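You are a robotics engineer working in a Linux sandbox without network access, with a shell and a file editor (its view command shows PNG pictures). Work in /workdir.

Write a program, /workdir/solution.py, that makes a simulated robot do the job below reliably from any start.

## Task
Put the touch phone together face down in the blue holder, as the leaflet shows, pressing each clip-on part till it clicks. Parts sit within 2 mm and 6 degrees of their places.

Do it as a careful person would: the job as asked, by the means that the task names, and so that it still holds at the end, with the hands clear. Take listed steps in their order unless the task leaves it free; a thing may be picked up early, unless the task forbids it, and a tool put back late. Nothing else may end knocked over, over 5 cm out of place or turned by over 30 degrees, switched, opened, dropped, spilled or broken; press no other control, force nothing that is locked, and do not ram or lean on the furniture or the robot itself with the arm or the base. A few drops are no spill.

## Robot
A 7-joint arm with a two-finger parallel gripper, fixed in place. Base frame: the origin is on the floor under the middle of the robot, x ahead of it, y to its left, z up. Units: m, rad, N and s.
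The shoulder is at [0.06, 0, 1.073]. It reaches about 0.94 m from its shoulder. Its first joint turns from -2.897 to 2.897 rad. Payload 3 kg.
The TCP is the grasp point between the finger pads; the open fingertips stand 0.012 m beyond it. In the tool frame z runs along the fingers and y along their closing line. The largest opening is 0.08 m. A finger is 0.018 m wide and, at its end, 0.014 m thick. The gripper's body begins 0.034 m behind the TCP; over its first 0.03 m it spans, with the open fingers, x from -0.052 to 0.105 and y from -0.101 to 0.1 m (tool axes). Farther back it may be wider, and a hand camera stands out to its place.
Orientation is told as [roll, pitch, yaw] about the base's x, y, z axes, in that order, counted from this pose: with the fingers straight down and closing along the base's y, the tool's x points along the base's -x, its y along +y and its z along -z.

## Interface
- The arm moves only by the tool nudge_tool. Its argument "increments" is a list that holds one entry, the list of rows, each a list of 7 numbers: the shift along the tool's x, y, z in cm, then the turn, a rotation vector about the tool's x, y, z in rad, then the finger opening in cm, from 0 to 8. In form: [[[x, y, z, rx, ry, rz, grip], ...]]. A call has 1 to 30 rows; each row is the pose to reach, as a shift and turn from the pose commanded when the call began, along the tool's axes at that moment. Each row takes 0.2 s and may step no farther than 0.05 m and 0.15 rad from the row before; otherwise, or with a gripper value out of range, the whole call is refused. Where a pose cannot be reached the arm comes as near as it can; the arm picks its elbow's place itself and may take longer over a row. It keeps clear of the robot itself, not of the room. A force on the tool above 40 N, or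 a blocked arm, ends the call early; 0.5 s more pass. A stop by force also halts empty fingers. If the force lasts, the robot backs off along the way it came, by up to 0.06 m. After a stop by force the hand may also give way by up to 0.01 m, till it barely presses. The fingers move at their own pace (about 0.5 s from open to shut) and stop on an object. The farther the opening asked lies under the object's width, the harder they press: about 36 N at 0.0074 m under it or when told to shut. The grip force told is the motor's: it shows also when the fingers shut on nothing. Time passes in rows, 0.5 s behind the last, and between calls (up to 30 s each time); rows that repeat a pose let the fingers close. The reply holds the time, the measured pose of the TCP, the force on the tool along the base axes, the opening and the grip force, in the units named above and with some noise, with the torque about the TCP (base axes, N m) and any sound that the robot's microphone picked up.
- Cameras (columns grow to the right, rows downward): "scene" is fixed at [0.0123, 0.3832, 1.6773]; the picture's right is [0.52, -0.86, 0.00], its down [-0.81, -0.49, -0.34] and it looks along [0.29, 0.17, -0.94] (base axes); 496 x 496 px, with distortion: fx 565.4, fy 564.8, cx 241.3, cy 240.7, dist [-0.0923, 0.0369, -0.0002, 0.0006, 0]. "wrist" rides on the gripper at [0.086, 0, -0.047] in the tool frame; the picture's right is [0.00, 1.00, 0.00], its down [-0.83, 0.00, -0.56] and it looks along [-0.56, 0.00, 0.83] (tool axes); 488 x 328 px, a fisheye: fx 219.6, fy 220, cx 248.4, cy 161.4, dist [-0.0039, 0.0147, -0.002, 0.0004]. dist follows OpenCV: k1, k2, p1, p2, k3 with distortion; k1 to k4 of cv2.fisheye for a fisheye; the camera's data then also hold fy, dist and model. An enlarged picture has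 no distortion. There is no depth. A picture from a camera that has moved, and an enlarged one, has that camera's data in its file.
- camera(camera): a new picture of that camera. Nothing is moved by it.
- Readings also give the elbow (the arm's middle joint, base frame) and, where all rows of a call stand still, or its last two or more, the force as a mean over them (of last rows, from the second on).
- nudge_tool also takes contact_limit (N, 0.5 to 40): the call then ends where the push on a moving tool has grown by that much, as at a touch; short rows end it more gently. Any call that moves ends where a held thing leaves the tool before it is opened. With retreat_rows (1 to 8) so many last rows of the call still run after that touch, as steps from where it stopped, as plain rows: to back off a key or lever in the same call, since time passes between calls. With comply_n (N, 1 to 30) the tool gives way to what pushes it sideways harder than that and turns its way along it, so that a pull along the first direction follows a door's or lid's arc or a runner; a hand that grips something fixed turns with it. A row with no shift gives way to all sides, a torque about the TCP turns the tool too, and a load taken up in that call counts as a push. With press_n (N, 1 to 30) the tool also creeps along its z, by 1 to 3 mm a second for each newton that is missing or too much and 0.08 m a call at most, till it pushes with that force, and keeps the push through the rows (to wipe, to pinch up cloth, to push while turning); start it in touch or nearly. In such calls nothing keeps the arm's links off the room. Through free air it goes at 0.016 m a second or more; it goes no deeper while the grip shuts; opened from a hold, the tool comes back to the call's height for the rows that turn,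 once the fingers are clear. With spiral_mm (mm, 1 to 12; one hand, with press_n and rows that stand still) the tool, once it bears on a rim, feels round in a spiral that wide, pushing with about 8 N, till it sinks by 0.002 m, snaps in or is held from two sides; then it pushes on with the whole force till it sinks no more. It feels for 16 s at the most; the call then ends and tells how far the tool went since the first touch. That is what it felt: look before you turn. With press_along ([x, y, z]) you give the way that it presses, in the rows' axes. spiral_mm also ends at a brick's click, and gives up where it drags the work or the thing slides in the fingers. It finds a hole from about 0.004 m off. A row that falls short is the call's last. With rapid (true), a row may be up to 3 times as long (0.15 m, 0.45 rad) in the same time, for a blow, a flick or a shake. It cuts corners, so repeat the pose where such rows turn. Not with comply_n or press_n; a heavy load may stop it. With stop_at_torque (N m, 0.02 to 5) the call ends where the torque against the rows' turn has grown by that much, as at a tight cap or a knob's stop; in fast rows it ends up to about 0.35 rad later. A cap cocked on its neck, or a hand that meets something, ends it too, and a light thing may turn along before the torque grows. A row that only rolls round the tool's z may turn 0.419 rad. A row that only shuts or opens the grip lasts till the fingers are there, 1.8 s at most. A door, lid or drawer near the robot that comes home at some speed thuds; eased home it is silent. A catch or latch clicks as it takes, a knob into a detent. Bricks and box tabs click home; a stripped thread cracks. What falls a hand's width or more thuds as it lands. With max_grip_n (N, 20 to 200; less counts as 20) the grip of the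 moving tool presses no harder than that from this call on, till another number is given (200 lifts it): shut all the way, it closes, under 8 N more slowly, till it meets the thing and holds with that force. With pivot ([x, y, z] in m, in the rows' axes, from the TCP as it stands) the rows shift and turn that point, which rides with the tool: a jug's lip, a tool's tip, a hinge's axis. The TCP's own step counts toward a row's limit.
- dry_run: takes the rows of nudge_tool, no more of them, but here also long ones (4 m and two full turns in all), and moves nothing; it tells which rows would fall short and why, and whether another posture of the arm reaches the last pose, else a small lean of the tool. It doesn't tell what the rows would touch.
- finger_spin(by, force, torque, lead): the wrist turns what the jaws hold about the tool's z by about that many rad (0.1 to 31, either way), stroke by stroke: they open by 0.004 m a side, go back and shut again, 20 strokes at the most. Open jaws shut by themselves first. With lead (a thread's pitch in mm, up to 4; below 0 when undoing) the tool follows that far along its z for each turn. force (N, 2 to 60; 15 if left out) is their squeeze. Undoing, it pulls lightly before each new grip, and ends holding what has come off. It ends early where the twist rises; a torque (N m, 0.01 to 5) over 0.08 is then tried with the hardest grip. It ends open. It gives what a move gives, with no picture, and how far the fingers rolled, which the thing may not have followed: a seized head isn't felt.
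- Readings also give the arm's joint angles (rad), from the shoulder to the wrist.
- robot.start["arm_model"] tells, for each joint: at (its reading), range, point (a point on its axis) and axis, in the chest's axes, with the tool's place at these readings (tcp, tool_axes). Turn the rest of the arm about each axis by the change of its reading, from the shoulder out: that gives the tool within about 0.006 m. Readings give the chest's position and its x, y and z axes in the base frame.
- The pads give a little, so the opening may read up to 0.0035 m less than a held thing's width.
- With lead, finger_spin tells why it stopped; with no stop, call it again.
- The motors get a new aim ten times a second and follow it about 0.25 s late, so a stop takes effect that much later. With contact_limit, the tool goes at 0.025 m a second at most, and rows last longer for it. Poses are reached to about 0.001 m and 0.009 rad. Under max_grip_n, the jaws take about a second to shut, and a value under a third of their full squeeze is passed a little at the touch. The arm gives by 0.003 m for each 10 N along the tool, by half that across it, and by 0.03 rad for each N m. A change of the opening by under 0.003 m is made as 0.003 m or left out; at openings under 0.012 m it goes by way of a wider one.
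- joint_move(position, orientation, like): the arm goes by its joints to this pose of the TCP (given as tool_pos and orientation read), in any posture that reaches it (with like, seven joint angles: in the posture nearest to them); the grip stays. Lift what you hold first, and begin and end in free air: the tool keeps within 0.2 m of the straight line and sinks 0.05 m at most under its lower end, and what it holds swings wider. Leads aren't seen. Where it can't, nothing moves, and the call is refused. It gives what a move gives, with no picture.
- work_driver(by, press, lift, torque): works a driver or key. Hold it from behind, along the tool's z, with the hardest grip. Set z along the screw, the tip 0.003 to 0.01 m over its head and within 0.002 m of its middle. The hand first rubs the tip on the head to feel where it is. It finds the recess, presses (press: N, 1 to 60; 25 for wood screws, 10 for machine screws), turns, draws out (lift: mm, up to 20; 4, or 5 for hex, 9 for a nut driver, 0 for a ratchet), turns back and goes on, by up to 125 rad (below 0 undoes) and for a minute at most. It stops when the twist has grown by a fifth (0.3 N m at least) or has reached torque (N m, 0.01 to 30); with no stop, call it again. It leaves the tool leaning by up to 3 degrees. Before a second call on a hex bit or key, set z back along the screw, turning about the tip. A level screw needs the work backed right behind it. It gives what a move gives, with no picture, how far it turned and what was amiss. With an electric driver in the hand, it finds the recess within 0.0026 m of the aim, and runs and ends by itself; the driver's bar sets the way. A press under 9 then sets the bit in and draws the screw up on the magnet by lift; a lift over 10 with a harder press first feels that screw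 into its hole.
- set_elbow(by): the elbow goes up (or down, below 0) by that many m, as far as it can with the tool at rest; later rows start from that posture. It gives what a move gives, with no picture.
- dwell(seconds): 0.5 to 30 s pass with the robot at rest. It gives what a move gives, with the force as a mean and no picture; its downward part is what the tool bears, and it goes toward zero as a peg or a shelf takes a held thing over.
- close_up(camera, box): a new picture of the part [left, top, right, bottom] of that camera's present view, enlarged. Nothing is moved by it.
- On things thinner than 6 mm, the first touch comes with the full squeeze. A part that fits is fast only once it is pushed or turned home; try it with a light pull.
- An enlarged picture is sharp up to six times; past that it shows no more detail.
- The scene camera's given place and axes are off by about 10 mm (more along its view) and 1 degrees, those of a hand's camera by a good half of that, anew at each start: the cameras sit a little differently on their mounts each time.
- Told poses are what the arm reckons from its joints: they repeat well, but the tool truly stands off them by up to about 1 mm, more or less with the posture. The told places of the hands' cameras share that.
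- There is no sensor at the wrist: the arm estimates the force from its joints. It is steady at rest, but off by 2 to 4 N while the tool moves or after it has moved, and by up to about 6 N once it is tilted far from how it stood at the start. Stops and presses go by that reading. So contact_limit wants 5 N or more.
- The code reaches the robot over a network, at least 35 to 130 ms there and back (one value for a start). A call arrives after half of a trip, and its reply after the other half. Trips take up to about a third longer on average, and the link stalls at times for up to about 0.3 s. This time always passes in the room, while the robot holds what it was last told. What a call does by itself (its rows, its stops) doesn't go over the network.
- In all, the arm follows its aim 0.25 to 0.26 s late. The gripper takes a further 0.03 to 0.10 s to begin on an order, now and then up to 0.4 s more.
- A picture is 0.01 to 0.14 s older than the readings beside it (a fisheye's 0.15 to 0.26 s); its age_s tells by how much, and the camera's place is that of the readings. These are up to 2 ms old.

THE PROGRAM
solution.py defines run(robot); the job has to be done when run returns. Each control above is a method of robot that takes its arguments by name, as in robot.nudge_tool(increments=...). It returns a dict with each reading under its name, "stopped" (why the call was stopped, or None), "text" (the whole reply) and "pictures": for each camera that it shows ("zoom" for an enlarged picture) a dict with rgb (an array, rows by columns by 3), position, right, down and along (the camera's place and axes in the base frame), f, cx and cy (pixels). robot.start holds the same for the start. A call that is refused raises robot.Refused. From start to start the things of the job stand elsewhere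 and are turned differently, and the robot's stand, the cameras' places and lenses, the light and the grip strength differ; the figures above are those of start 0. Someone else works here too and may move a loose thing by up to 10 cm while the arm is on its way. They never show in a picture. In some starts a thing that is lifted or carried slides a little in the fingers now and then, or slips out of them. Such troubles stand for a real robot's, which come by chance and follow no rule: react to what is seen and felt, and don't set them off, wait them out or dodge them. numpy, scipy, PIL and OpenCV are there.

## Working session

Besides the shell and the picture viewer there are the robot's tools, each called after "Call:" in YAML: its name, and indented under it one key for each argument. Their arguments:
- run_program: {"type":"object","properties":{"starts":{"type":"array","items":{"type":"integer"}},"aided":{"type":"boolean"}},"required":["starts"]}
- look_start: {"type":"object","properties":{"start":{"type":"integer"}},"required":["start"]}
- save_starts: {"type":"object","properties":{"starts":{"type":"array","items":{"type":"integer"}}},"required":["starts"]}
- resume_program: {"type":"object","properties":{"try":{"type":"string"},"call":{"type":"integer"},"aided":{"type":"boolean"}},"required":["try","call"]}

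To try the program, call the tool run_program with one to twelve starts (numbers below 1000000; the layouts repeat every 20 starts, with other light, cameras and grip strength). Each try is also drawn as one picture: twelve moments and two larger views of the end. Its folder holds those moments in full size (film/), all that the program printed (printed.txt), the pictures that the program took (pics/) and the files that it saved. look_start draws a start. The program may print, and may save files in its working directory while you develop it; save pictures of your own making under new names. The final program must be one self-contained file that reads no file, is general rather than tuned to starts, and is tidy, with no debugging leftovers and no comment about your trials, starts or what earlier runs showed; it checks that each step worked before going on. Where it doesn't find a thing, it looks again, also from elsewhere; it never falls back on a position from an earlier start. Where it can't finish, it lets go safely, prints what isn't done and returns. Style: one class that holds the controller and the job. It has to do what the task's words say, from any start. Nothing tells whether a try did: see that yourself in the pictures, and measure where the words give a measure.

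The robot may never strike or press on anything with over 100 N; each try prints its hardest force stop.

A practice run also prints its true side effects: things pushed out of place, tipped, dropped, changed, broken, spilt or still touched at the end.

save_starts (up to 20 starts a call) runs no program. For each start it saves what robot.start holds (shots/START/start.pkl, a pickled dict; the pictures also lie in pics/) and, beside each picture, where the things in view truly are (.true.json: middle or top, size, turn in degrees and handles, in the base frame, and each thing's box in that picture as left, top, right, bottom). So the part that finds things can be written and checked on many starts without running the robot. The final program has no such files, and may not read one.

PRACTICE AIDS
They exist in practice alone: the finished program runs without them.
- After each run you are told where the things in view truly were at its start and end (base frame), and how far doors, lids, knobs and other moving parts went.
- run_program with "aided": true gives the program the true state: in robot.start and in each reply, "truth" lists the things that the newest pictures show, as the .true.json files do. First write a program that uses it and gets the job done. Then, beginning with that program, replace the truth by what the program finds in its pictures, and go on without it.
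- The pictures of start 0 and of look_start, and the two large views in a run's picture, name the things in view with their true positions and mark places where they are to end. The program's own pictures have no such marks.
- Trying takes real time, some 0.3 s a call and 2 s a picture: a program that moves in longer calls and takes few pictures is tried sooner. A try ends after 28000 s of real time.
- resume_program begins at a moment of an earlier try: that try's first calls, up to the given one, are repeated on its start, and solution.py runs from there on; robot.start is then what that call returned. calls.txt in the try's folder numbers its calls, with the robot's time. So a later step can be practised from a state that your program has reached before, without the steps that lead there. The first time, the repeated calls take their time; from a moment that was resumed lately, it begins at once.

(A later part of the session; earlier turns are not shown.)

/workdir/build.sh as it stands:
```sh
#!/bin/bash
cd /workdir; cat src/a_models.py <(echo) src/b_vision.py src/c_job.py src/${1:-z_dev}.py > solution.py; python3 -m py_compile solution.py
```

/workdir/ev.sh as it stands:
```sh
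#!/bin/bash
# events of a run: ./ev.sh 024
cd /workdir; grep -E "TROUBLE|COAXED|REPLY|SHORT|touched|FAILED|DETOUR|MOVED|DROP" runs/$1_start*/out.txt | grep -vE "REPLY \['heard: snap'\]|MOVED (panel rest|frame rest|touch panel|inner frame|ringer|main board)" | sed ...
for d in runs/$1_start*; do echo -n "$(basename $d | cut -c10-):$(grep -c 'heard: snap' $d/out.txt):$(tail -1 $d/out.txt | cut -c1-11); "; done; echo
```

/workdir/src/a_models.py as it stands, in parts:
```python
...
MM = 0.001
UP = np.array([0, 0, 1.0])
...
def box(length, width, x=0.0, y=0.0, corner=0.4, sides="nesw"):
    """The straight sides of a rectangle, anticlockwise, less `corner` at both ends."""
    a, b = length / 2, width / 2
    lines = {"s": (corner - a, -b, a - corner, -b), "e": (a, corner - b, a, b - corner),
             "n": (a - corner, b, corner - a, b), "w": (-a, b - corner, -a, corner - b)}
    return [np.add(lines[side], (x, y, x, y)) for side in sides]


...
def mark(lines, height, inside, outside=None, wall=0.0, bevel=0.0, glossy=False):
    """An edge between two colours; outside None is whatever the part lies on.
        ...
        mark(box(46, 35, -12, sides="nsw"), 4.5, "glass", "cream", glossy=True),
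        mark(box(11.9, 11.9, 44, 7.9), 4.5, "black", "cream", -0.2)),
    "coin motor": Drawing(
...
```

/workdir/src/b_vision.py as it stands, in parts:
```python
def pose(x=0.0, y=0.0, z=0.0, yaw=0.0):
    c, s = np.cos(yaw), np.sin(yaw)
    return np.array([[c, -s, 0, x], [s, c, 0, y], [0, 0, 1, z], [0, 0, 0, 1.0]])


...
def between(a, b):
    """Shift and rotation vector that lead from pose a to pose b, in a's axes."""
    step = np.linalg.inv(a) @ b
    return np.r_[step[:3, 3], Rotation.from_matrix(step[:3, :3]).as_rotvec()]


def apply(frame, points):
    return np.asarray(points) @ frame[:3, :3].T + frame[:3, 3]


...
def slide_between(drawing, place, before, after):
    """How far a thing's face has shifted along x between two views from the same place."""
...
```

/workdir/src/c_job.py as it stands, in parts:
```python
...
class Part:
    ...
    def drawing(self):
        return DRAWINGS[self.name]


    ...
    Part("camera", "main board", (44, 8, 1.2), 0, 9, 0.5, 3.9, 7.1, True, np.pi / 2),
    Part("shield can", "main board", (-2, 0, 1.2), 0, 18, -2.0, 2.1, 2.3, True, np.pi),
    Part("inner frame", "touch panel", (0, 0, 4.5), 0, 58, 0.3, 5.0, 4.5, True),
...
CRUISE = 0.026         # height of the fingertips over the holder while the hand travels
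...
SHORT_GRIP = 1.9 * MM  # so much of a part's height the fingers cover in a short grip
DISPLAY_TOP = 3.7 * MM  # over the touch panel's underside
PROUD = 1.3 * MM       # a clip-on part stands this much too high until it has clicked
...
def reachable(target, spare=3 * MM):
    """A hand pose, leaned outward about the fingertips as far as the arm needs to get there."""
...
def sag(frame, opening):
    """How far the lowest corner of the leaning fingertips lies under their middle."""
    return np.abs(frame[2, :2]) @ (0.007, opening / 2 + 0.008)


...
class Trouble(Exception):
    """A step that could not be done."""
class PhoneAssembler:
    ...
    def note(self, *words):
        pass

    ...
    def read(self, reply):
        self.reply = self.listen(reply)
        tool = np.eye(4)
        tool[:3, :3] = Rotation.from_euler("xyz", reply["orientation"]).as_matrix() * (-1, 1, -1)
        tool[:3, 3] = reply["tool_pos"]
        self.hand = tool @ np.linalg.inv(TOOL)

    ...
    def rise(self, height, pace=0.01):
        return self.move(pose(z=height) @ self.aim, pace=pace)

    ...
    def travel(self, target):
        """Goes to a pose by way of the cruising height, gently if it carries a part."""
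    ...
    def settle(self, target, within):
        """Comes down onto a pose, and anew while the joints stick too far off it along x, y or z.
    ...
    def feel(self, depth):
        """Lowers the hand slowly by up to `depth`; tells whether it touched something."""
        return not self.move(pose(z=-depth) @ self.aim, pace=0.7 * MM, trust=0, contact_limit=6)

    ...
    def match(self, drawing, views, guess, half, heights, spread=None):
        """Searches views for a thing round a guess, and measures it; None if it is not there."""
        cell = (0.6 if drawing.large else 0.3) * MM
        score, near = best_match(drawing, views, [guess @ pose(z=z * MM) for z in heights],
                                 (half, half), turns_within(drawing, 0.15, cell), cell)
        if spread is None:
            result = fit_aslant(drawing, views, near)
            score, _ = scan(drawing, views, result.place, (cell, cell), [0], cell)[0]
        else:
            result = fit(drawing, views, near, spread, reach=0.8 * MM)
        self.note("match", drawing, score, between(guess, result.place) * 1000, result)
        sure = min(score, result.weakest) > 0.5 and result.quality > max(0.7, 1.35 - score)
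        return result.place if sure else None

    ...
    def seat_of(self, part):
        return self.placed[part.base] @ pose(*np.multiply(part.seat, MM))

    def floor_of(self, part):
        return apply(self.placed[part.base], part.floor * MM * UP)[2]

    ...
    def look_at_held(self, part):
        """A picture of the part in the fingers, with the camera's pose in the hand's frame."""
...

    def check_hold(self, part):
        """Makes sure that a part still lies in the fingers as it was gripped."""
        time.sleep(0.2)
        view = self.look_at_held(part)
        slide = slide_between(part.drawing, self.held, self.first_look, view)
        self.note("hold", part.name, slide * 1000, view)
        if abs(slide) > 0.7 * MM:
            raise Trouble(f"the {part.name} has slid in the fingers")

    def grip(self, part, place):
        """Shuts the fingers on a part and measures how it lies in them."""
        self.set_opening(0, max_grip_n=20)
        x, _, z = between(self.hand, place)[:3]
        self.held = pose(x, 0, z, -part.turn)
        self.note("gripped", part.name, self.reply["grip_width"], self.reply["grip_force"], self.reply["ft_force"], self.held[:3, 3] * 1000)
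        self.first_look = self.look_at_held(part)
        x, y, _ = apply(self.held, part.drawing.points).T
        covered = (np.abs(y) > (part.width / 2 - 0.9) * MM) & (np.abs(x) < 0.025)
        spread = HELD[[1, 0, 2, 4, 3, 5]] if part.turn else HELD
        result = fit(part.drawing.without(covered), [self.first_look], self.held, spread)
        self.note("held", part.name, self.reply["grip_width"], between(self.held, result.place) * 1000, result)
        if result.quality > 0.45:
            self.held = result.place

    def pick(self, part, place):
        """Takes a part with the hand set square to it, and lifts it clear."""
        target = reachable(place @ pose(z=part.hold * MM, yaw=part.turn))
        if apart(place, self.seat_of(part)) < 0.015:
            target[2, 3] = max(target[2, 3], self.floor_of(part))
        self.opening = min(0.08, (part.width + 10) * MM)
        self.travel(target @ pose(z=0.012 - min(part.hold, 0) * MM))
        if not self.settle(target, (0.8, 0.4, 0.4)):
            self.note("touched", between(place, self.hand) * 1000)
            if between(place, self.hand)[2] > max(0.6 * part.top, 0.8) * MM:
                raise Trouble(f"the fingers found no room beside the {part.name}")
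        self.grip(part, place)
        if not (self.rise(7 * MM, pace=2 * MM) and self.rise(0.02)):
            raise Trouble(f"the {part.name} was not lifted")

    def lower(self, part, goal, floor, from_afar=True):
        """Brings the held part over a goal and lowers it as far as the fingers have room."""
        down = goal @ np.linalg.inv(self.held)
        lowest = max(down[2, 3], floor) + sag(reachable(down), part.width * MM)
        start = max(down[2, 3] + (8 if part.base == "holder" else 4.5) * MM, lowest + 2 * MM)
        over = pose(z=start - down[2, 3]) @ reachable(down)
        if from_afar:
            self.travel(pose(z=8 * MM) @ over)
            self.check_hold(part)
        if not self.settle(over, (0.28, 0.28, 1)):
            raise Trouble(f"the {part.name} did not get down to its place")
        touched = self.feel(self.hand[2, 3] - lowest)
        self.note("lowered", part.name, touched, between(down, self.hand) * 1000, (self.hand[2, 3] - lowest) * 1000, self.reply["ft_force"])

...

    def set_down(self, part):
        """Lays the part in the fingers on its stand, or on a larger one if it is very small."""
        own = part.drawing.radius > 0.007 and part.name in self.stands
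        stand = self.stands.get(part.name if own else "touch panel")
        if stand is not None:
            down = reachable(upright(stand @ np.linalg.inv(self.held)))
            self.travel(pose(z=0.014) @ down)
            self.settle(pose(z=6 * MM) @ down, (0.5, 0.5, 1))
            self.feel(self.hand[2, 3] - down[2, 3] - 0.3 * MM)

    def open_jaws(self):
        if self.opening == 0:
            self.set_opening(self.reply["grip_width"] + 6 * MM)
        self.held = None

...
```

View /workdir/pics/o.png

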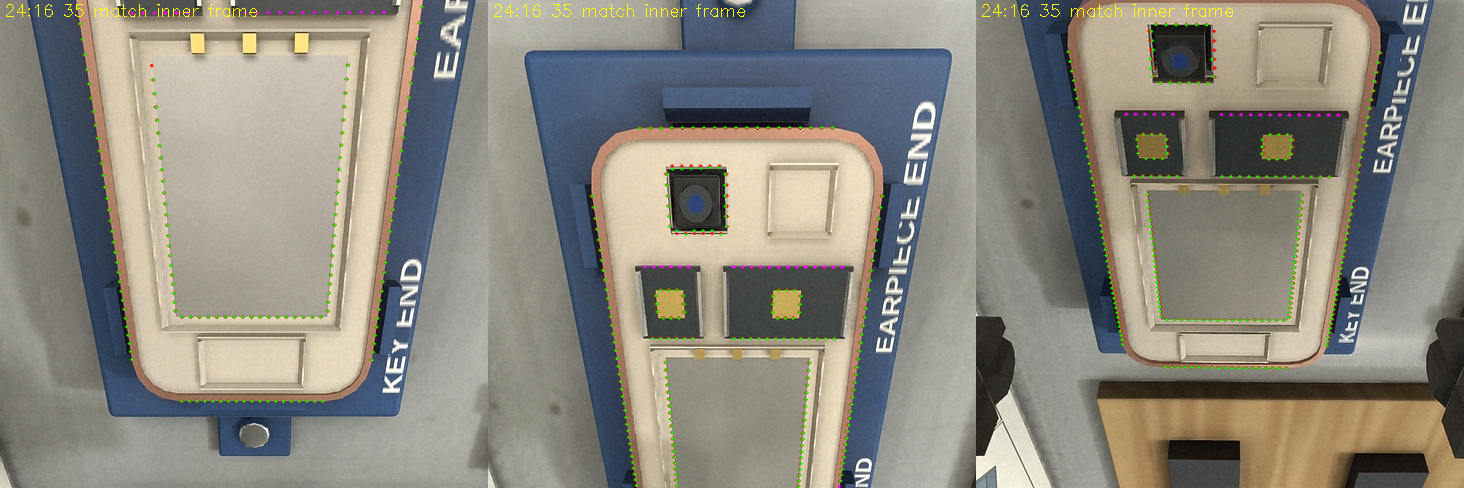

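```bash
cd /workdir && python3 - <<'E'
def rep(a,b):
    global s
    assert s.count(a)==1,(s.count(a),a)
    s=s.replace(a,b)
s=open('src/a_models.py').read()
rep('mark(box(11.9, 11.9, 44, 7.9), 4.5','mark(box(11.8, 11.8, 43.95, 7.97), 4.5')
open('src/a_models.py','w').write(s)
s=open('src/c_job.py').read()
rep('''        sure = min(score, result.weakest) > 0.5 and result.quality > max(0.7, 1.35 - score)
''','''        sure = result.weakest > 0.4 and score + result.quality + result.weakest / 2 > 1.7
''')
rep('0, 18, -2.0, 2.1, 2.3','0, 18, -2.3, 2.1, 2.3')
a=s.index('    def check_hold(self'); b=s.index('    def grip(self')
s=s[:a]+s[b:]
rep('''        self.travel(target @ pose(z=0.012 - min(part.hold, 0) * MM))
''','''        self.travel(target @ pose(z=max(0.012, self.level + CRUISE - target[2, 3])))
''')
a=s.index('    def lower(self'); b=s.index('    def set_down(self')
s=s[:a]+'''    def bring_over(self, part, goal):
        """Carries the held part over a goal, and allows for its having sunk in the fingers."""
        self.travel(pose(z=0.017) @ reachable(goal @ np.linalg.inv(self.held)))
        time.sleep(0.2)
        view = self.look_at_held(part)
        x, _, z = view.frame[:3, 3] - apply(self.held, part.drawing.height * UP)
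        sunk = slide_between(part.drawing, self.held, self.first_look, view) * z / x
        self.note("SUNK" if abs(sunk) > 0.5 * MM else "hold", part.name, sunk * 1000, view)
        if not -0.6 * MM < sunk < (part.top - part.hold) * MM:
            raise Trouble(f"the {part.name} has shifted in the fingers")
        if sunk > 0.5 * MM:
            self.held = pose(z=-sunk) @ self.held

    def lower(self, part, goal, floor):
        """Lowers the held part onto a goal, as far as the fingertips have room."""
        down = goal @ np.linalg.inv(self.held)
        lowest = max(down[2, 3], floor) + sag(reachable(down), part.width * MM)
        start = max(down[2, 3] + (8 if part.base == "holder" else 4.5) * MM, lowest + 2 * MM)
        if not self.settle(pose(z=start - down[2, 3]) @ reachable(down), (0.28, 0.28, 1)):
            raise Trouble(f"the {part.name} did not get down to its place")
        touched = self.feel(self.hand[2, 3] - lowest)
        self.note("lowered", part.name, touched, between(down, self.hand) * 1000, (self.hand[2, 3] - lowest) * 1000, self.reply["ft_force"])

    def shorten_grip(self, part):
        """Lays a part on the display, near its seat, and takes it anew by its upper edge."""
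        rest = self.placed[part.base] @ pose(0.35 * part.seat[0] * MM, 0, DISPLAY_TOP)
        target = rest @ pose(z=part.top * MM - SHORT_GRIP, yaw=part.turn)
        self.bring_over(part, rest)
        self.lower(part, rest, target[2, 3])
        self.open_jaws()
        self.settle(reachable(target), (1, 1, 0.35))
        self.grip(part, rest)
        self.rise(4.5 * MM, pace=2 * MM)

    def put(self, part):
        """Takes the held part to its seat."""
        seat = self.seat_of(part) @ pose(z=PROUD * part.clips)
        if part.sunken:
            self.shorten_grip(part)
        else:
            self.bring_over(part, seat)
        self.lower(part, seat, self.floor_of(part))

'''+s[b:]
open('src/c_job.py','w').write(s)
E
sed -i 's/TROUBLE|COAXED/TROUBLE|SUNK|COAXED/' ev.sh; ./build.sh; grep -E "(seated|lowered) (home|ear)" runs/031_start*/out.txt | sed 's/runs.031_start//; s/.out.txt//' | awk '/lowered/{l=$0; next} {print l; print}' | cut -c1-110 | paste - - | awk -F'\t' '{split($1,a,"["); split($2,b,"["); print a[1], substr(a[2],1,17), a[3], "=>", b[2]}'; grep -H -A3 -E "COAXED (shield|coin|ear)" runs/031*/out.txt | grep -E "COAXED" -c;  grep -H -B3 -E "COAXED (shield|coin|ear)" runs/031*/out.txt | grep seated | cut -c1-130
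```

```text
33:c119 lowered home button False  0.5  0.23 4.16 3. 1.8, 0.3, 2.0] =>  -0.35   0.4   -0.39 -15.66   6.29 -17.23] -0.23
33:c150 lowered earpiece False  -0.16  0.04  4.37 1.3, 0.8, 2.4] => -1.62 -0.04  0.32 -0.83 92.35 -0.47] 0.59
33:c150 lowered earpiece False  -0.16  0.04  4.37 1.3, 0.8, 2.4] =>  0.41  0.24 -0.36 18.93 -1.03  3.06] -0.22
37:c120 lowered home button False   0.22 -0.06  5.53 -0.7, 0.3, 0.7] =>   0.94  -0.58  -0.14  -0.01 -18.97 -13.58] -0.0648
37:c154 lowered earpiece False   0.39  0.01  4.73 -1.0, 0.4, 1.2] => -0.24  0.07 -0.23 -5.43 -1.83 -0.8 ] -0.19
39:c158 lowered home button False    0.17   0.34   5 -1.1, -0.1, 0.1] =>   0.22   0.28   0.35 -27.77  -6.74  25.7 ] 0.62
39:c191 lowered earpiece False   0.43 -0.02  4.32 0.2, 0.5, 0.5] =>  -0.45   1.12  -0.51  24.45 -23.84   6.11] -0.28
40:c122 lowered home button False   0.19 -0.34  4.82 -1.3, 1.9, 0.3] =>  0.45  0.41 -0.29 -6.55 -5.52 -0.21] -0.21
40:c157 lowered earpiece False  -0.32  0.07  5.4  -0.9, 0.3, 0.5] =>   0.39  -0.65  -0.07 -11.02 -10.65   7.51] 0.0342
41:c121 lowered home button False  -0.02  0.06  4.49 1.2, 1.1, 3.5] => -0.52 -0.16 -0.27 -5.43  3.06  6.37] -0.21
41:c155 lowered earpiece False  -0.15  0.31  4.14 -0.3, 0.2, 2.4] =>  0.13 -0.34 -0.15  3.6  -6.71 -3.36] -0.11
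42:c127 lowered home button False   0.01 -0.32  4.62 0.6, 0.2, 1.1] =>   0.52   0.11  -0.38  19.17 -16.52   0.2 ] -0.17
42:c157 lowered earpiece False  -0.08 -0.02  5.3  -1.6, -0.6, 0.6] => -0.17 -0.4  -0.11 -8.5   0.82 22.87] -0.0472
44:c121 lowered home button False   0.09 -0.31  4.57 -0.6, -0.2, 2.2] =>  -0.12   0.27   0.03 -24.88  22.02  10.74] 0.31
44:c152 lowered earpiece False  -0.14 -0.09  4.33 -1.5, 0.6, 0.2] =>  -0.34   0.01  -0.07  -4.76 -14.1    0.28] -0.0005
45:c145 lowered home button False  -0.02 -0.1   5.01 0.3, 0.2, 0.7] =>   0.13  -0.02   0.02  -2.02 -17.95   2.25] 0.10
45:c176 lowered earpiece False   0.06  0.23  5.05 -0.1, -0.2, 0.1] =>   0.63  -0.51   0.44  -0.15 -19.35   1.38] 0.50
3
runs/031_start33/out.txt-c156 seated earpiece [-1.62 -0.04  0.32 -0.83 92.35 -0.47] 0.59
runs/031_start37/out.txt-c277 seated shield can [  -0.09   -0.75    0.64   -2.31   -2.66 -168.93] 0.69
runs/031_start39/out.txt-c390 seated coin motor [ -0.02   1.98   1.18 127.92   3.25   9.9 ] 1.80
```

Call:
run_program:
  starts: [41,42,26,2,10,46,48,49]
  aided: true

```text
start 41: the program ran to its end; ended at 933 s after 557 calls; force stops 0; side effects: none; picture: runs/032_start41/film.png
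truly, at the start (base frame, m): touch panel middle [0.585, 0.348, 0.76], turned -90.0 degrees; white display module middle [0.669, 0.348, 0.757], turned -90.0 degrees; earpiece middle [0.554, 0.234, 0.757], turned -89.0 degrees; home button middle [0.554, 0.186, 0.757], turned -89.0 degrees; main board middle [0.749, 0.348, 0.757], turned -90.0 degrees; ringer middle [0.598, 0.234, 0.758], turned -89.0 degrees; shield can middle [0.555, 0.138, 0.757], turned -89.0 degrees; square camera middle [0.556, 0.09, 0.76], turned -89.0 degrees; inner frame middle [0.567, -0.038, 0.759], turned -89.0 degrees; yellow sim card middle [0.599, 0.138, 0.756], turned -89.0 degrees; memory card middle [0.6, 0.09, 0.756], turned -89.0 degrees; teal battery middle [0.651, -0.038, 0.758], turned -89.0 degrees; rose gold cover middle [0.733, -0.037, 0.759], turned -89.0 degrees; frame rest middle [0.651, -0.038, 0.75], turned -89.0 degrees; green charging lead middle [0.607, -0.235, 0.742]; green wide plug middle [0.696, -0.209, 0.744], turned -90.0 degrees
truly, at the end (base frame, m): touch panel middle [0.716, 0.17, 0.762], turned -90.0 degrees; inner frame middle [0.716, 0.17, 0.766], turned -90.0 degrees; rose gold cover middle [0.716, 0.17, 0.771], turned -90.0 degrees; small parts rest middle [0.577, 0.162, 0.748], turned -89.0 degrees; panel rest middle [0.669, 0.347, 0.748], turned -90.0 degrees; frame rest middle [0.652, -0.037, 0.75], turned -89.0 degrees; leaflet middle [0.9, 0.154, 0.873], turned -90.0 degrees; green wide plug middle [0.696, -0.209, 0.744], turned -90.0 degrees; green charging lead middle [0.607, -0.235, 0.742]

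start 42: the program ran to its end; ended at 860 s after 543 calls; force stops 0; side effects: none; picture: runs/032_start42/film.png
truly, at the start (base frame, m): touch panel middle [0.238, 0.66, 0.76], turned -45.0 degrees; white display module middle [0.298, 0.719, 0.757], turned -45.0 degrees; earpiece middle [0.322, 0.561, 0.757], turned -42.0 degrees; home button middle [0.358, 0.529, 0.757], turned -42.0 degrees; main board middle [0.354, 0.776, 0.757], turned -45.0 degrees; ringer middle [0.352, 0.594, 0.758], turned -42.0 degrees; coin motor middle [0.387, 0.562, 0.758], turned -42.0 degrees; shield can middle [0.394, 0.497, 0.757], turned -42.0 degrees; square camera middle [0.43, 0.465, 0.76], turned -42.0 degrees; inner frame middle [0.506, 0.374, 0.759], turned -52.0 degrees; yellow sim card middle [0.423, 0.53, 0.756], turned -42.0 degrees; memory card middle [0.459, 0.498, 0.756], turned -42.0 degrees; teal battery middle [0.573, 0.425, 0.758], turned -52.0 degrees; rose gold cover middle [0.638, 0.475, 0.759], turned -52.0 degrees; small parts rest middle [0.391, 0.529, 0.748], turned -42.0 degrees
truly, at the end (base frame, m): touch panel middle [0.456, 0.627, 0.762], turned -45.0 degrees; inner frame middle [0.456, 0.627, 0.766], turned -45.0 degrees; rose gold cover middle [0.456, 0.627, 0.771], turned -45.0 degrees; small parts rest middle [0.391, 0.529, 0.748], turned -42.0 degrees; panel rest middle [0.298, 0.719, 0.748], turned -45.0 degrees; frame rest middle [0.573, 0.427, 0.75], turned -52.0 degrees; leaflet middle [0.585, 0.755, 0.873], turned -45.0 degrees; green wide plug middle [0.711, 0.345, 0.744], turned -45.0 degrees; green charging lead middle [0.666, 0.263, 0.742]

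start 26: the program ran to its end; ended at 564 s after 329 calls; force stops 0; side effects: none; picture: runs/032_start26/film.png
truly, at the start (base frame, m): touch panel middle [0.168, 0.66, 0.76], turned -45.0 degrees; white display module middle [0.227, 0.719, 0.757], turned -45.0 degrees; earpiece middle [0.233, 0.537, 0.757], turned -39.0 degrees; home button middle [0.271, 0.507, 0.757], turned -39.0 degrees; main board middle [0.284, 0.776, 0.757], turned -45.0 degrees; ringer middle [0.261, 0.571, 0.758], turned -39.0 degrees; coin motor middle [0.298, 0.541, 0.758], turned -39.0 degrees; shield can middle [0.308, 0.477, 0.757], turned -39.0 degrees; square camera middle [0.345, 0.447, 0.76], turned -39.0 degrees; inner frame middle [0.427, 0.363, 0.759], turned -44.0 degrees; yellow sim card middle [0.335, 0.511, 0.756], turned -39.0 degrees; memory card middle [0.373, 0.481, 0.756], turned -39.0 degrees; teal battery middle [0.486, 0.423, 0.758], turned -44.0 degrees; rose gold cover middle [0.543, 0.482, 0.759], turned -44.0 degrees; green charging lead middle [0.595, 0.263, 0.742]; frame rest middle [0.486, 0.423, 0.75], turned -44.0 degrees
truly, at the end (base frame, m): touch panel middle [0.386, 0.627, 0.762], turned -45.0 degrees; white display module middle [0.386, 0.627, 0.761], turned -45.0 degrees; earpiece middle [0.418, 0.594, 0.761], turned -45.0 degrees; main board middle [0.356, 0.656, 0.766], turned -44.0 degrees; ringer middle [0.261, 0.571, 0.758], turned -39.0 degrees; coin motor middle [0.298, 0.541, 0.758], turned -39.0 degrees; shield can middle [0.308, 0.477, 0.757], turned -39.0 degrees; square camera middle [0.345, 0.447, 0.76], turned -39.0 degrees; inner frame middle [0.427, 0.363, 0.759], turned -44.0 degrees; yellow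 sim card middle [0.335, 0.511, 0.756], turned -39.0 degrees; memory card middle [0.373, 0.481, 0.756], turned -39.0 degrees; teal battery middle [0.486, 0.423, 0.758], turned -44.0 degrees; rose gold cover middle [0.543, 0.482, 0.759], turned -44.0 degrees; small parts rest middle [0.303, 0.509, 0.748], turned -39.0 degrees; panel rest middle [0.227, 0.718, 0.748], turned -45.0 degrees; frame rest middle [0.486, 0.423, 0.75], turned -44.0 degrees
 be brought home")
<run_path>.Trouble: the main board could not be brought home

start 2: the program ran to its end; ended at 994 s after 614 calls; force stops 0; side effects: none; picture: runs/032_start2/film.png
truly, at the start (base frame, m): touch panel middle [0.238, 0.66, 0.76], turned -45.0 degrees; white display module middle [0.298, 0.719, 0.757], turned -45.0 degrees; earpiece middle [0.322, 0.561, 0.757], turned -42.0 degrees; home button middle [0.358, 0.529, 0.757], turned -42.0 degrees; main board middle [0.354, 0.776, 0.757], turned -45.0 degrees; ringer middle [0.352, 0.594, 0.758], turned -42.0 degrees; coin motor middle [0.387, 0.562, 0.758], turned -42.0 degrees; shield can middle [0.394, 0.497, 0.757], turned -42.0 degrees; square camera middle [0.43, 0.465, 0.76], turned -42.0 degrees; inner frame middle [0.506, 0.374, 0.759], turned -52.0 degrees; yellow sim card middle [0.423, 0.53, 0.756], turned -42.0 degrees; memory card middle [0.459, 0.498, 0.756], turned -42.0 degrees; teal battery middle [0.573, 0.425, 0.758], turned -52.0 degrees; rose gold cover middle [0.638, 0.475, 0.759], turned -52.0 degrees; green charging lead middle [0.666, 0.263, 0.742]; red charging lead middle [0.744, 0.185, 0.742]
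truly, at the end (base frame, m): touch panel middle [0.457, 0.626, 0.762], turned -45.0 degrees; inner frame middle [0.457, 0.626, 0.766], turned -45.0 degrees; rose gold cover middle [0.457, 0.626, 0.771], turned -45.0 degrees; small parts rest middle [0.39, 0.53, 0.748], turned -42.0 degrees; panel rest middle [0.298, 0.72, 0.748], turned -45.0 degrees; frame rest middle [0.572, 0.427, 0.75], turned -52.0 degrees; leaflet middle [0.585, 0.755, 0.873], turned -45.0 degrees; green wide plug middle [0.711, 0.345, 0.744], turned -45.0 degrees; green charging lead middle [0.666, 0.263, 0.742]

start 10: the program ran to its end; ended at 889 s after 565 calls; force stops 0; side effects: none; picture: runs/032_start10/film.png
truly, at the start (base frame, m): touch panel middle [0.062, 0.695, 0.76], turned -45.0 degrees; white display module middle [0.121, 0.754, 0.757], turned -45.0 degrees; earpiece middle [0.146, 0.595, 0.757], turned -48.0 degrees; home button middle [0.178, 0.559, 0.757], turned -48.0 degrees; main board middle [0.177, 0.811, 0.757], turned -45.0 degrees; ringer middle [0.179, 0.625, 0.758], turned -48.0 degrees; coin motor middle [0.211, 0.589, 0.758], turned -48.0 degrees; shield can middle [0.21, 0.524, 0.757], turned -48.0 degrees; square camera middle [0.242, 0.488, 0.76], turned -48.0 degrees; inner frame middle [0.329, 0.413, 0.759], turned -49.0 degrees; yellow sim card middle [0.243, 0.553, 0.756], turned -48.0 degrees; memory card middle [0.275, 0.518, 0.756], turned -48.0 degrees; teal battery middle [0.392, 0.469, 0.758], turned -49.0 degrees; rose gold cover middle [0.454, 0.523, 0.759], turned -49.0 degrees; small parts rest middle [0.21, 0.556, 0.748], turned -48.0 degrees; frame rest middle [0.392, 0.469, 0.75], turned -49.0 degrees
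truly, at the end (base frame, m): touch panel middle [0.28, 0.662, 0.762], turned -45.0 degrees; inner frame middle [0.28, 0.662, 0.766], turned -45.0 degrees; rose gold cover middle [0.28, 0.662, 0.771], turned -45.0 degrees; small parts rest middle [0.21, 0.556, 0.748], turned -48.0 degrees; panel rest middle [0.121, 0.754, 0.748], turned -45.0 degrees; frame rest middle [0.392, 0.469, 0.75], turned -48.0 degrees; leaflet middle [0.409, 0.79, 0.873], turned -45.0 degrees; green wide plug middle [0.534, 0.38, 0.744], turned -45.0 degrees; green charging lead middle [0.489, 0.298, 0.742]

start 46: the program ran to its end; ended at 820 s after 523 calls; force stops 0; side effects: none; picture: runs/032_start46/film.png
truly, at the start (base frame, m): touch panel middle [0.168, 0.66, 0.76], turned -45.0 degrees; white display module middle [0.227, 0.719, 0.757], turned -45.0 degrees; earpiece middle [0.233, 0.537, 0.757], turned -39.0 degrees; home button middle [0.271, 0.507, 0.757], turned -39.0 degrees; main board middle [0.284, 0.776, 0.757], turned -45.0 degrees; ringer middle [0.261, 0.571, 0.758], turned -39.0 degrees; shield can middle [0.308, 0.477, 0.757], turned -39.0 degrees; square camera middle [0.345, 0.447, 0.76], turned -39.0 degrees; inner frame middle [0.427, 0.363, 0.759], turned -44.0 degrees; yellow sim card middle [0.335, 0.511, 0.756], turned -39.0 degrees; memory card middle [0.373, 0.481, 0.756], turned -39.0 degrees; teal battery middle [0.486, 0.423, 0.758], turned -44.0 degrees; rose gold cover middle [0.543, 0.482, 0.759], turned -44.0 degrees; small parts rest middle [0.303, 0.509, 0.748], turned -39.0 degrees; frame rest middle [0.486, 0.423, 0.75], turned -44.0 degrees; leaflet middle [0.515, 0.755, 0.873], turned -45.0 degrees
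truly, at the end (base frame, m): touch panel middle [0.385, 0.626, 0.762], turned -45.0 degrees; inner frame middle [0.385, 0.626, 0.766], turned -45.0 degrees; rose gold cover middle [0.385, 0.626, 0.771], turned -45.0 degrees; small parts rest middle [0.303, 0.509, 0.748], turned -39.0 degrees; panel rest middle [0.227, 0.719, 0.748], turned -45.0 degrees; frame rest middle [0.486, 0.423, 0.75], turned -44.0 degrees; leaflet middle [0.515, 0.755, 0.873], turned -45.0 degrees; green wide plug middle [0.64, 0.345, 0.744], turned -45.0 degrees; green charging lead middle [0.595, 0.263, 0.742]

start 48: the program ran to its end; ended at 909 s after 563 calls; force stops 0; side effects: none; picture: runs/032_start48/film.png
truly, at the start (base frame, m): touch panel middle [0.132, 0.695, 0.76], turned -45.0 degrees; white display module middle [0.192, 0.754, 0.757], turned -45.0 degrees; earpiece middle [0.207, 0.607, 0.757], turned -49.0 degrees; home button middle [0.238, 0.57, 0.757], turned -49.0 degrees; main board middle [0.248, 0.811, 0.757], turned -45.0 degrees; ringer middle [0.24, 0.635, 0.758], turned -49.0 degrees; coin motor middle [0.271, 0.599, 0.758], turned -49.0 degrees; shield can middle [0.269, 0.534, 0.757], turned -49.0 degrees; square camera middle [0.3, 0.497, 0.76], turned -49.0 degrees; inner frame middle [0.402, 0.401, 0.759], turned -46.0 degrees; yellow sim card middle [0.302, 0.563, 0.756], turned -49.0 degrees; memory card middle [0.334, 0.526, 0.756], turned -49.0 degrees; teal battery middle [0.462, 0.459, 0.758], turned -46.0 degrees; rose gold cover middle [0.521, 0.517, 0.759], turned -46.0 degrees; small parts rest middle [0.27, 0.566, 0.748], turned -49.0 degrees
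truly, at the end (base frame, m): touch panel middle [0.35, 0.662, 0.762], turned -45.0 degrees; inner frame middle [0.35, 0.662, 0.766], turned -45.0 degrees; rose gold cover middle [0.35, 0.662, 0.771], turned -45.0 degrees; small parts rest middle [0.27, 0.566, 0.748], turned -49.0 degrees; panel rest middle [0.192, 0.754, 0.748], turned -45.0 degrees; frame rest middle [0.462, 0.458, 0.75], turned -46.0 degrees; leaflet middle [0.479, 0.79, 0.873], turned -45.0 degrees; green wide plug middle [0.605, 0.38, 0.744], turned -45.0 degrees; green charging lead middle [0.56, 0.298, 0.742]

start 49: the program ran to its end; ended at 902 s after 575 calls; force stops 0; side effects: none; picture: runs/032_start49/film.png
truly, at the start (base frame, m): touch panel middle [0.097, 0.73, 0.76], turned -45.0 degrees; white display module middle [0.156, 0.79, 0.757], turned -45.0 degrees; earpiece middle [0.157, 0.609, 0.757], turned -44.0 degrees; home button middle [0.192, 0.576, 0.757], turned -44.0 degrees; main board middle [0.213, 0.846, 0.757], turned -45.0 degrees; ringer middle [0.187, 0.641, 0.758], turned -44.0 degrees; coin motor middle [0.222, 0.607, 0.758], turned -44.0 degrees; shield can middle [0.226, 0.542, 0.757], turned -44.0 degrees; square camera middle [0.261, 0.509, 0.76], turned -44.0 degrees; inner frame middle [0.367, 0.46, 0.759], turned -45.0 degrees; yellow sim card middle [0.257, 0.574, 0.756], turned -44.0 degrees; memory card middle [0.291, 0.541, 0.756], turned -44.0 degrees; teal battery middle [0.426, 0.52, 0.758], turned -45.0 degrees; rose gold cover middle [0.484, 0.578, 0.759], turned -45.0 degrees; green charging lead middle [0.525, 0.334, 0.742]; red charging lead middle [0.602, 0.256, 0.742]
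truly, at the end (base frame, m): touch panel middle [0.315, 0.697, 0.762], turned -45.0 degrees; inner frame middle [0.315, 0.697, 0.766], turned -45.0 degrees; rose gold cover middle [0.315, 0.697, 0.771], turned -45.0 degrees; small parts rest middle [0.224, 0.575, 0.748], turned -44.0 degrees; panel rest middle [0.157, 0.789, 0.748], turned -45.0 degrees; frame rest middle [0.427, 0.519, 0.75], turned -45.0 degrees; leaflet middle [0.444, 0.826, 0.873], turned -45.0 degrees; green wide plug middle [0.57, 0.415, 0.744], turned -45.0 degrees; green charging lead middle [0.525, 0.334, 0.742]
```

```bash
cd /workdir; cp src/c_job.py src/c_job_v7.bak; ./ev.sh 032 130 | head -60; echo; sed -n '/===== main/,$p' runs/032_start26/out.txt | grep -vE "drift|settle" | cut -c1-150 | head -24
```

```text
10:c55 REPLY ['stopped in row 4: the held thing left the tool; the commande']
10:c55 TROUBLE the touch panel was not lifted [-178.19 -131.02   24.01   -4.      2.      1.31]
10:c290 COAXED shield can [-0.39  0.47  0.93  2.   -0.   -0.22] [0.0, 1.2, 5.7]
2:c347 COAXED coin motor [-0.68  1.34  2.24  2.   -0.   -1.07] [1.6, 2.4, 4.4]
2:c384 COAXED ringer [-0.56  0.41  1.79 -0.   -3.   -1.68] [0.7, -0.9, 4.7]
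2:c392 MOVED coin motor [480. 589. 769. -42.] [479. 586. 769. -41.]
2:c392 MOVED square camera [493. 603. 768. -44.] [493. 600. 767. -45.]
2:c392 COAXED ringer [0.26 0.31 2.74 5.   7.   0.3 ] [0.0, 0.9, 2.7]
2:c401 COAXED ringer [0.51 0.87 2.76 5.   0.01 5.32] [-0.6, -2.2, 5.4]
2:c409 COAXED ringer [-0.46  0.49  3.37  4.   -0.01 -3.68] [-2.3, -0.4, 6.9]
2:c434 COAXED ringer [-0.33  1.14  1.84  9.    2.01  2.31] [0.6, 0.1, 3.5]
2:c442 COAXED ringer [ 0.42 -0.2   2.48 -3.    2.    1.32] [-0.5, -2.7, 5.5]
26:c193 REPLY ['stopped in row 13: the held thing left the tool; the command']
26:c193 TROUBLE the arm was stopped on its way: stopped in row 13: the held thing left the tool; the commanded pose is now the mea
26:c206 touched [-0.2   0.34  1.02 10.73 -0.46 -0.88]
26:c206 TROUBLE the fingers found no room beside the main board [-42.52  -0.72   7.84 -17.18  39.92   9.55]
26:c217 touched [ 0.28 -0.07  1.65 -1.1   0.74  0.96]
26:c217 TROUBLE the fingers found no room beside the main board [-41.88  -1.09   8.34 -30.22  39.83  11.81]
26:c228 touched [ 0.04  0.07  1.83  2.69 -2.14 -1.02]
26:c228 TROUBLE the fingers found no room beside the main board [-42.21  -0.83   8.54 -26.17  37.88   9.71]
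26:c239 touched [ 0.16  0.41  1.52  0.14 -1.81  2.77]
26:c239 TROUBLE the fingers found no room beside the main board [-42.14  -0.64   8.34 -28.25  37.81  13.74]
26:c250 touched [ 0.16  0.36  1.75  3.83  2.21 -2.8 ]
26:c250 TROUBLE the fingers found no room beside the main board [-42.12  -0.53   8.54 -25.15  41.91   7.74]
26:c261 touched [-0.18  0.14  1.38  3.38 -4.84 -1.22]
26:c261 TROUBLE the fingers found no room beside the main board [-42.47  -0.94   8.24 -24.16  35.89   9.64]
26:c272 touched [ 0.31  0.6   1.85  1.69  2.1  -0.82]
26:c272 TROUBLE the fingers found no room beside the main board [-41.91  -0.33   8.64 -26.19  41.88   9.76]
26:c283 touched [ 0.52  0.4   1.22  9.68 -1.52 -5.01]
26:c283 TROUBLE the fingers found no room beside the main board [-41.65  -0.6    8.04 -19.1   37.95   5.57]
26:c294 touched [ 0.38 -0.3   1.26  2.21 -1.73 -1.08]
26:c294 TROUBLE the fingers found no room beside the main board [-41.93  -1.4    8.24 -27.17  37.87   9.73]
26:c305 touched [ 0.36  0.4   1.5   2.64  6.13 -0.57]
26:c305 TROUBLE the fingers found no room beside the main board [-41.88  -0.69   8.34 -26.21  45.88   9.81]
26:c316 touched [0.42 0.63 1.47 6.86 1.35 1.19]
26:c316 TROUBLE the fingers found no room beside the main board [-41.98  -0.48   8.34 -21.23  41.88  11.65]
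26:c317 FAILED     job.assemble() |     ~~~~~~~~~~~~^^ |   File "solution.py", line 1220, in assemble |     self.fit_part(part) | 
42:c165 COAXED earpiece [ 0.59  0.68  1.7   4.    2.   -0.1 ] [-0.9, -2.3, 3.4]
10:7:c565 DONE; 2:7:c614 DONE; 26:0:c326 MOVED ; 41:7:c557 DONE; 42:7:c543 DONE; 46:7:c523 DONE; 48:7:c563 DONE; 49:7:c575 DONE; 

c160 ===== main board
c164 base touch panel [ 0.06 -0.21  0.06  0.03  0.25  0.12] q=0.48 w=0.01 fit#20 v54
c164 candidates 0.65[-178.5   33.5   -2.    -0. ]
c170 match main board 0.80 [ 0.33 -0.38  0.33  0.64 -2.11 -0.83] q=0.99 w=0.96 fit#21 v56
c170 pull 0.0271
c174 match stand 0.75 [-0.3  -0.11  0.57 -0.08 -0.28  0.2 ] q=0.84 w=0.84 fit#22 v59
c177 stand 0.0356
c178 MOVED panel rest [227. 719. 748. -45.] [206. 698. 748. -45.]
c186 match main board 0.83 [ 0.07  0.05 -0.2   1.26 -0.06  0.29] q=0.97 w=0.95 fit#23 v61
c189 gripped main board 0.0493 19.90 [-0.5, 0.7, -0.3] [-0.26  0.    3.2 ]
c190 truth-in-hand [-0.61 -0.99  3.6 ]
c190 held main board 0.0493 [ 0.19 -0.21 -0.07 -0.12  5.59  0.79] q=1.00 w=1.00 fit#24 v64
c193 REPLY ['stopped in row 13: the held thing left the tool; the command']
c193 TROUBLE the arm was stopped on its way: stopped in row 13: the held thing left the tool; the commanded pose is now the measured one [-22.62   1.3
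c198 candidates 0.59[-42.19  -0.21  10.    -0.  ]
c204 match main board 0.80 [ -0.16  -0.88   9.82 -27.89  40.34  10.65] q=0.94 w=0.89 fit#25 v66
c206 touched [-0.2   0.34  1.02 10.73 -0.46 -0.88]
c206 TROUBLE the fingers found no room beside the main board [-42.52  -0.72   7.84 -17.18  39.92   9.55]
c209 candidates 0.52[-42.35  -1.09  10.    40.8 ]
c215 match main board 0.82 [  0.13   0.02   9.71 -28.33  39.66 -29.95] q=0.95 w=0.91 fit#26 v70
c217 touched [ 0.28 -0.07  1.65 -1.1   0.74  0.96]
c217 TROUBLE the fingers found no room beside the main board [-41.88  -1.09   8.34 -30.22  39.83  11.81]
c220 candidates 0.52[-43.72  -1.07  10.    -0.  ]
c226 match main board 0.82 [  1.4    0.12   9.72 -28.86  40.01  10.75] q=0.94 w=0.89 fit#27 v74
```

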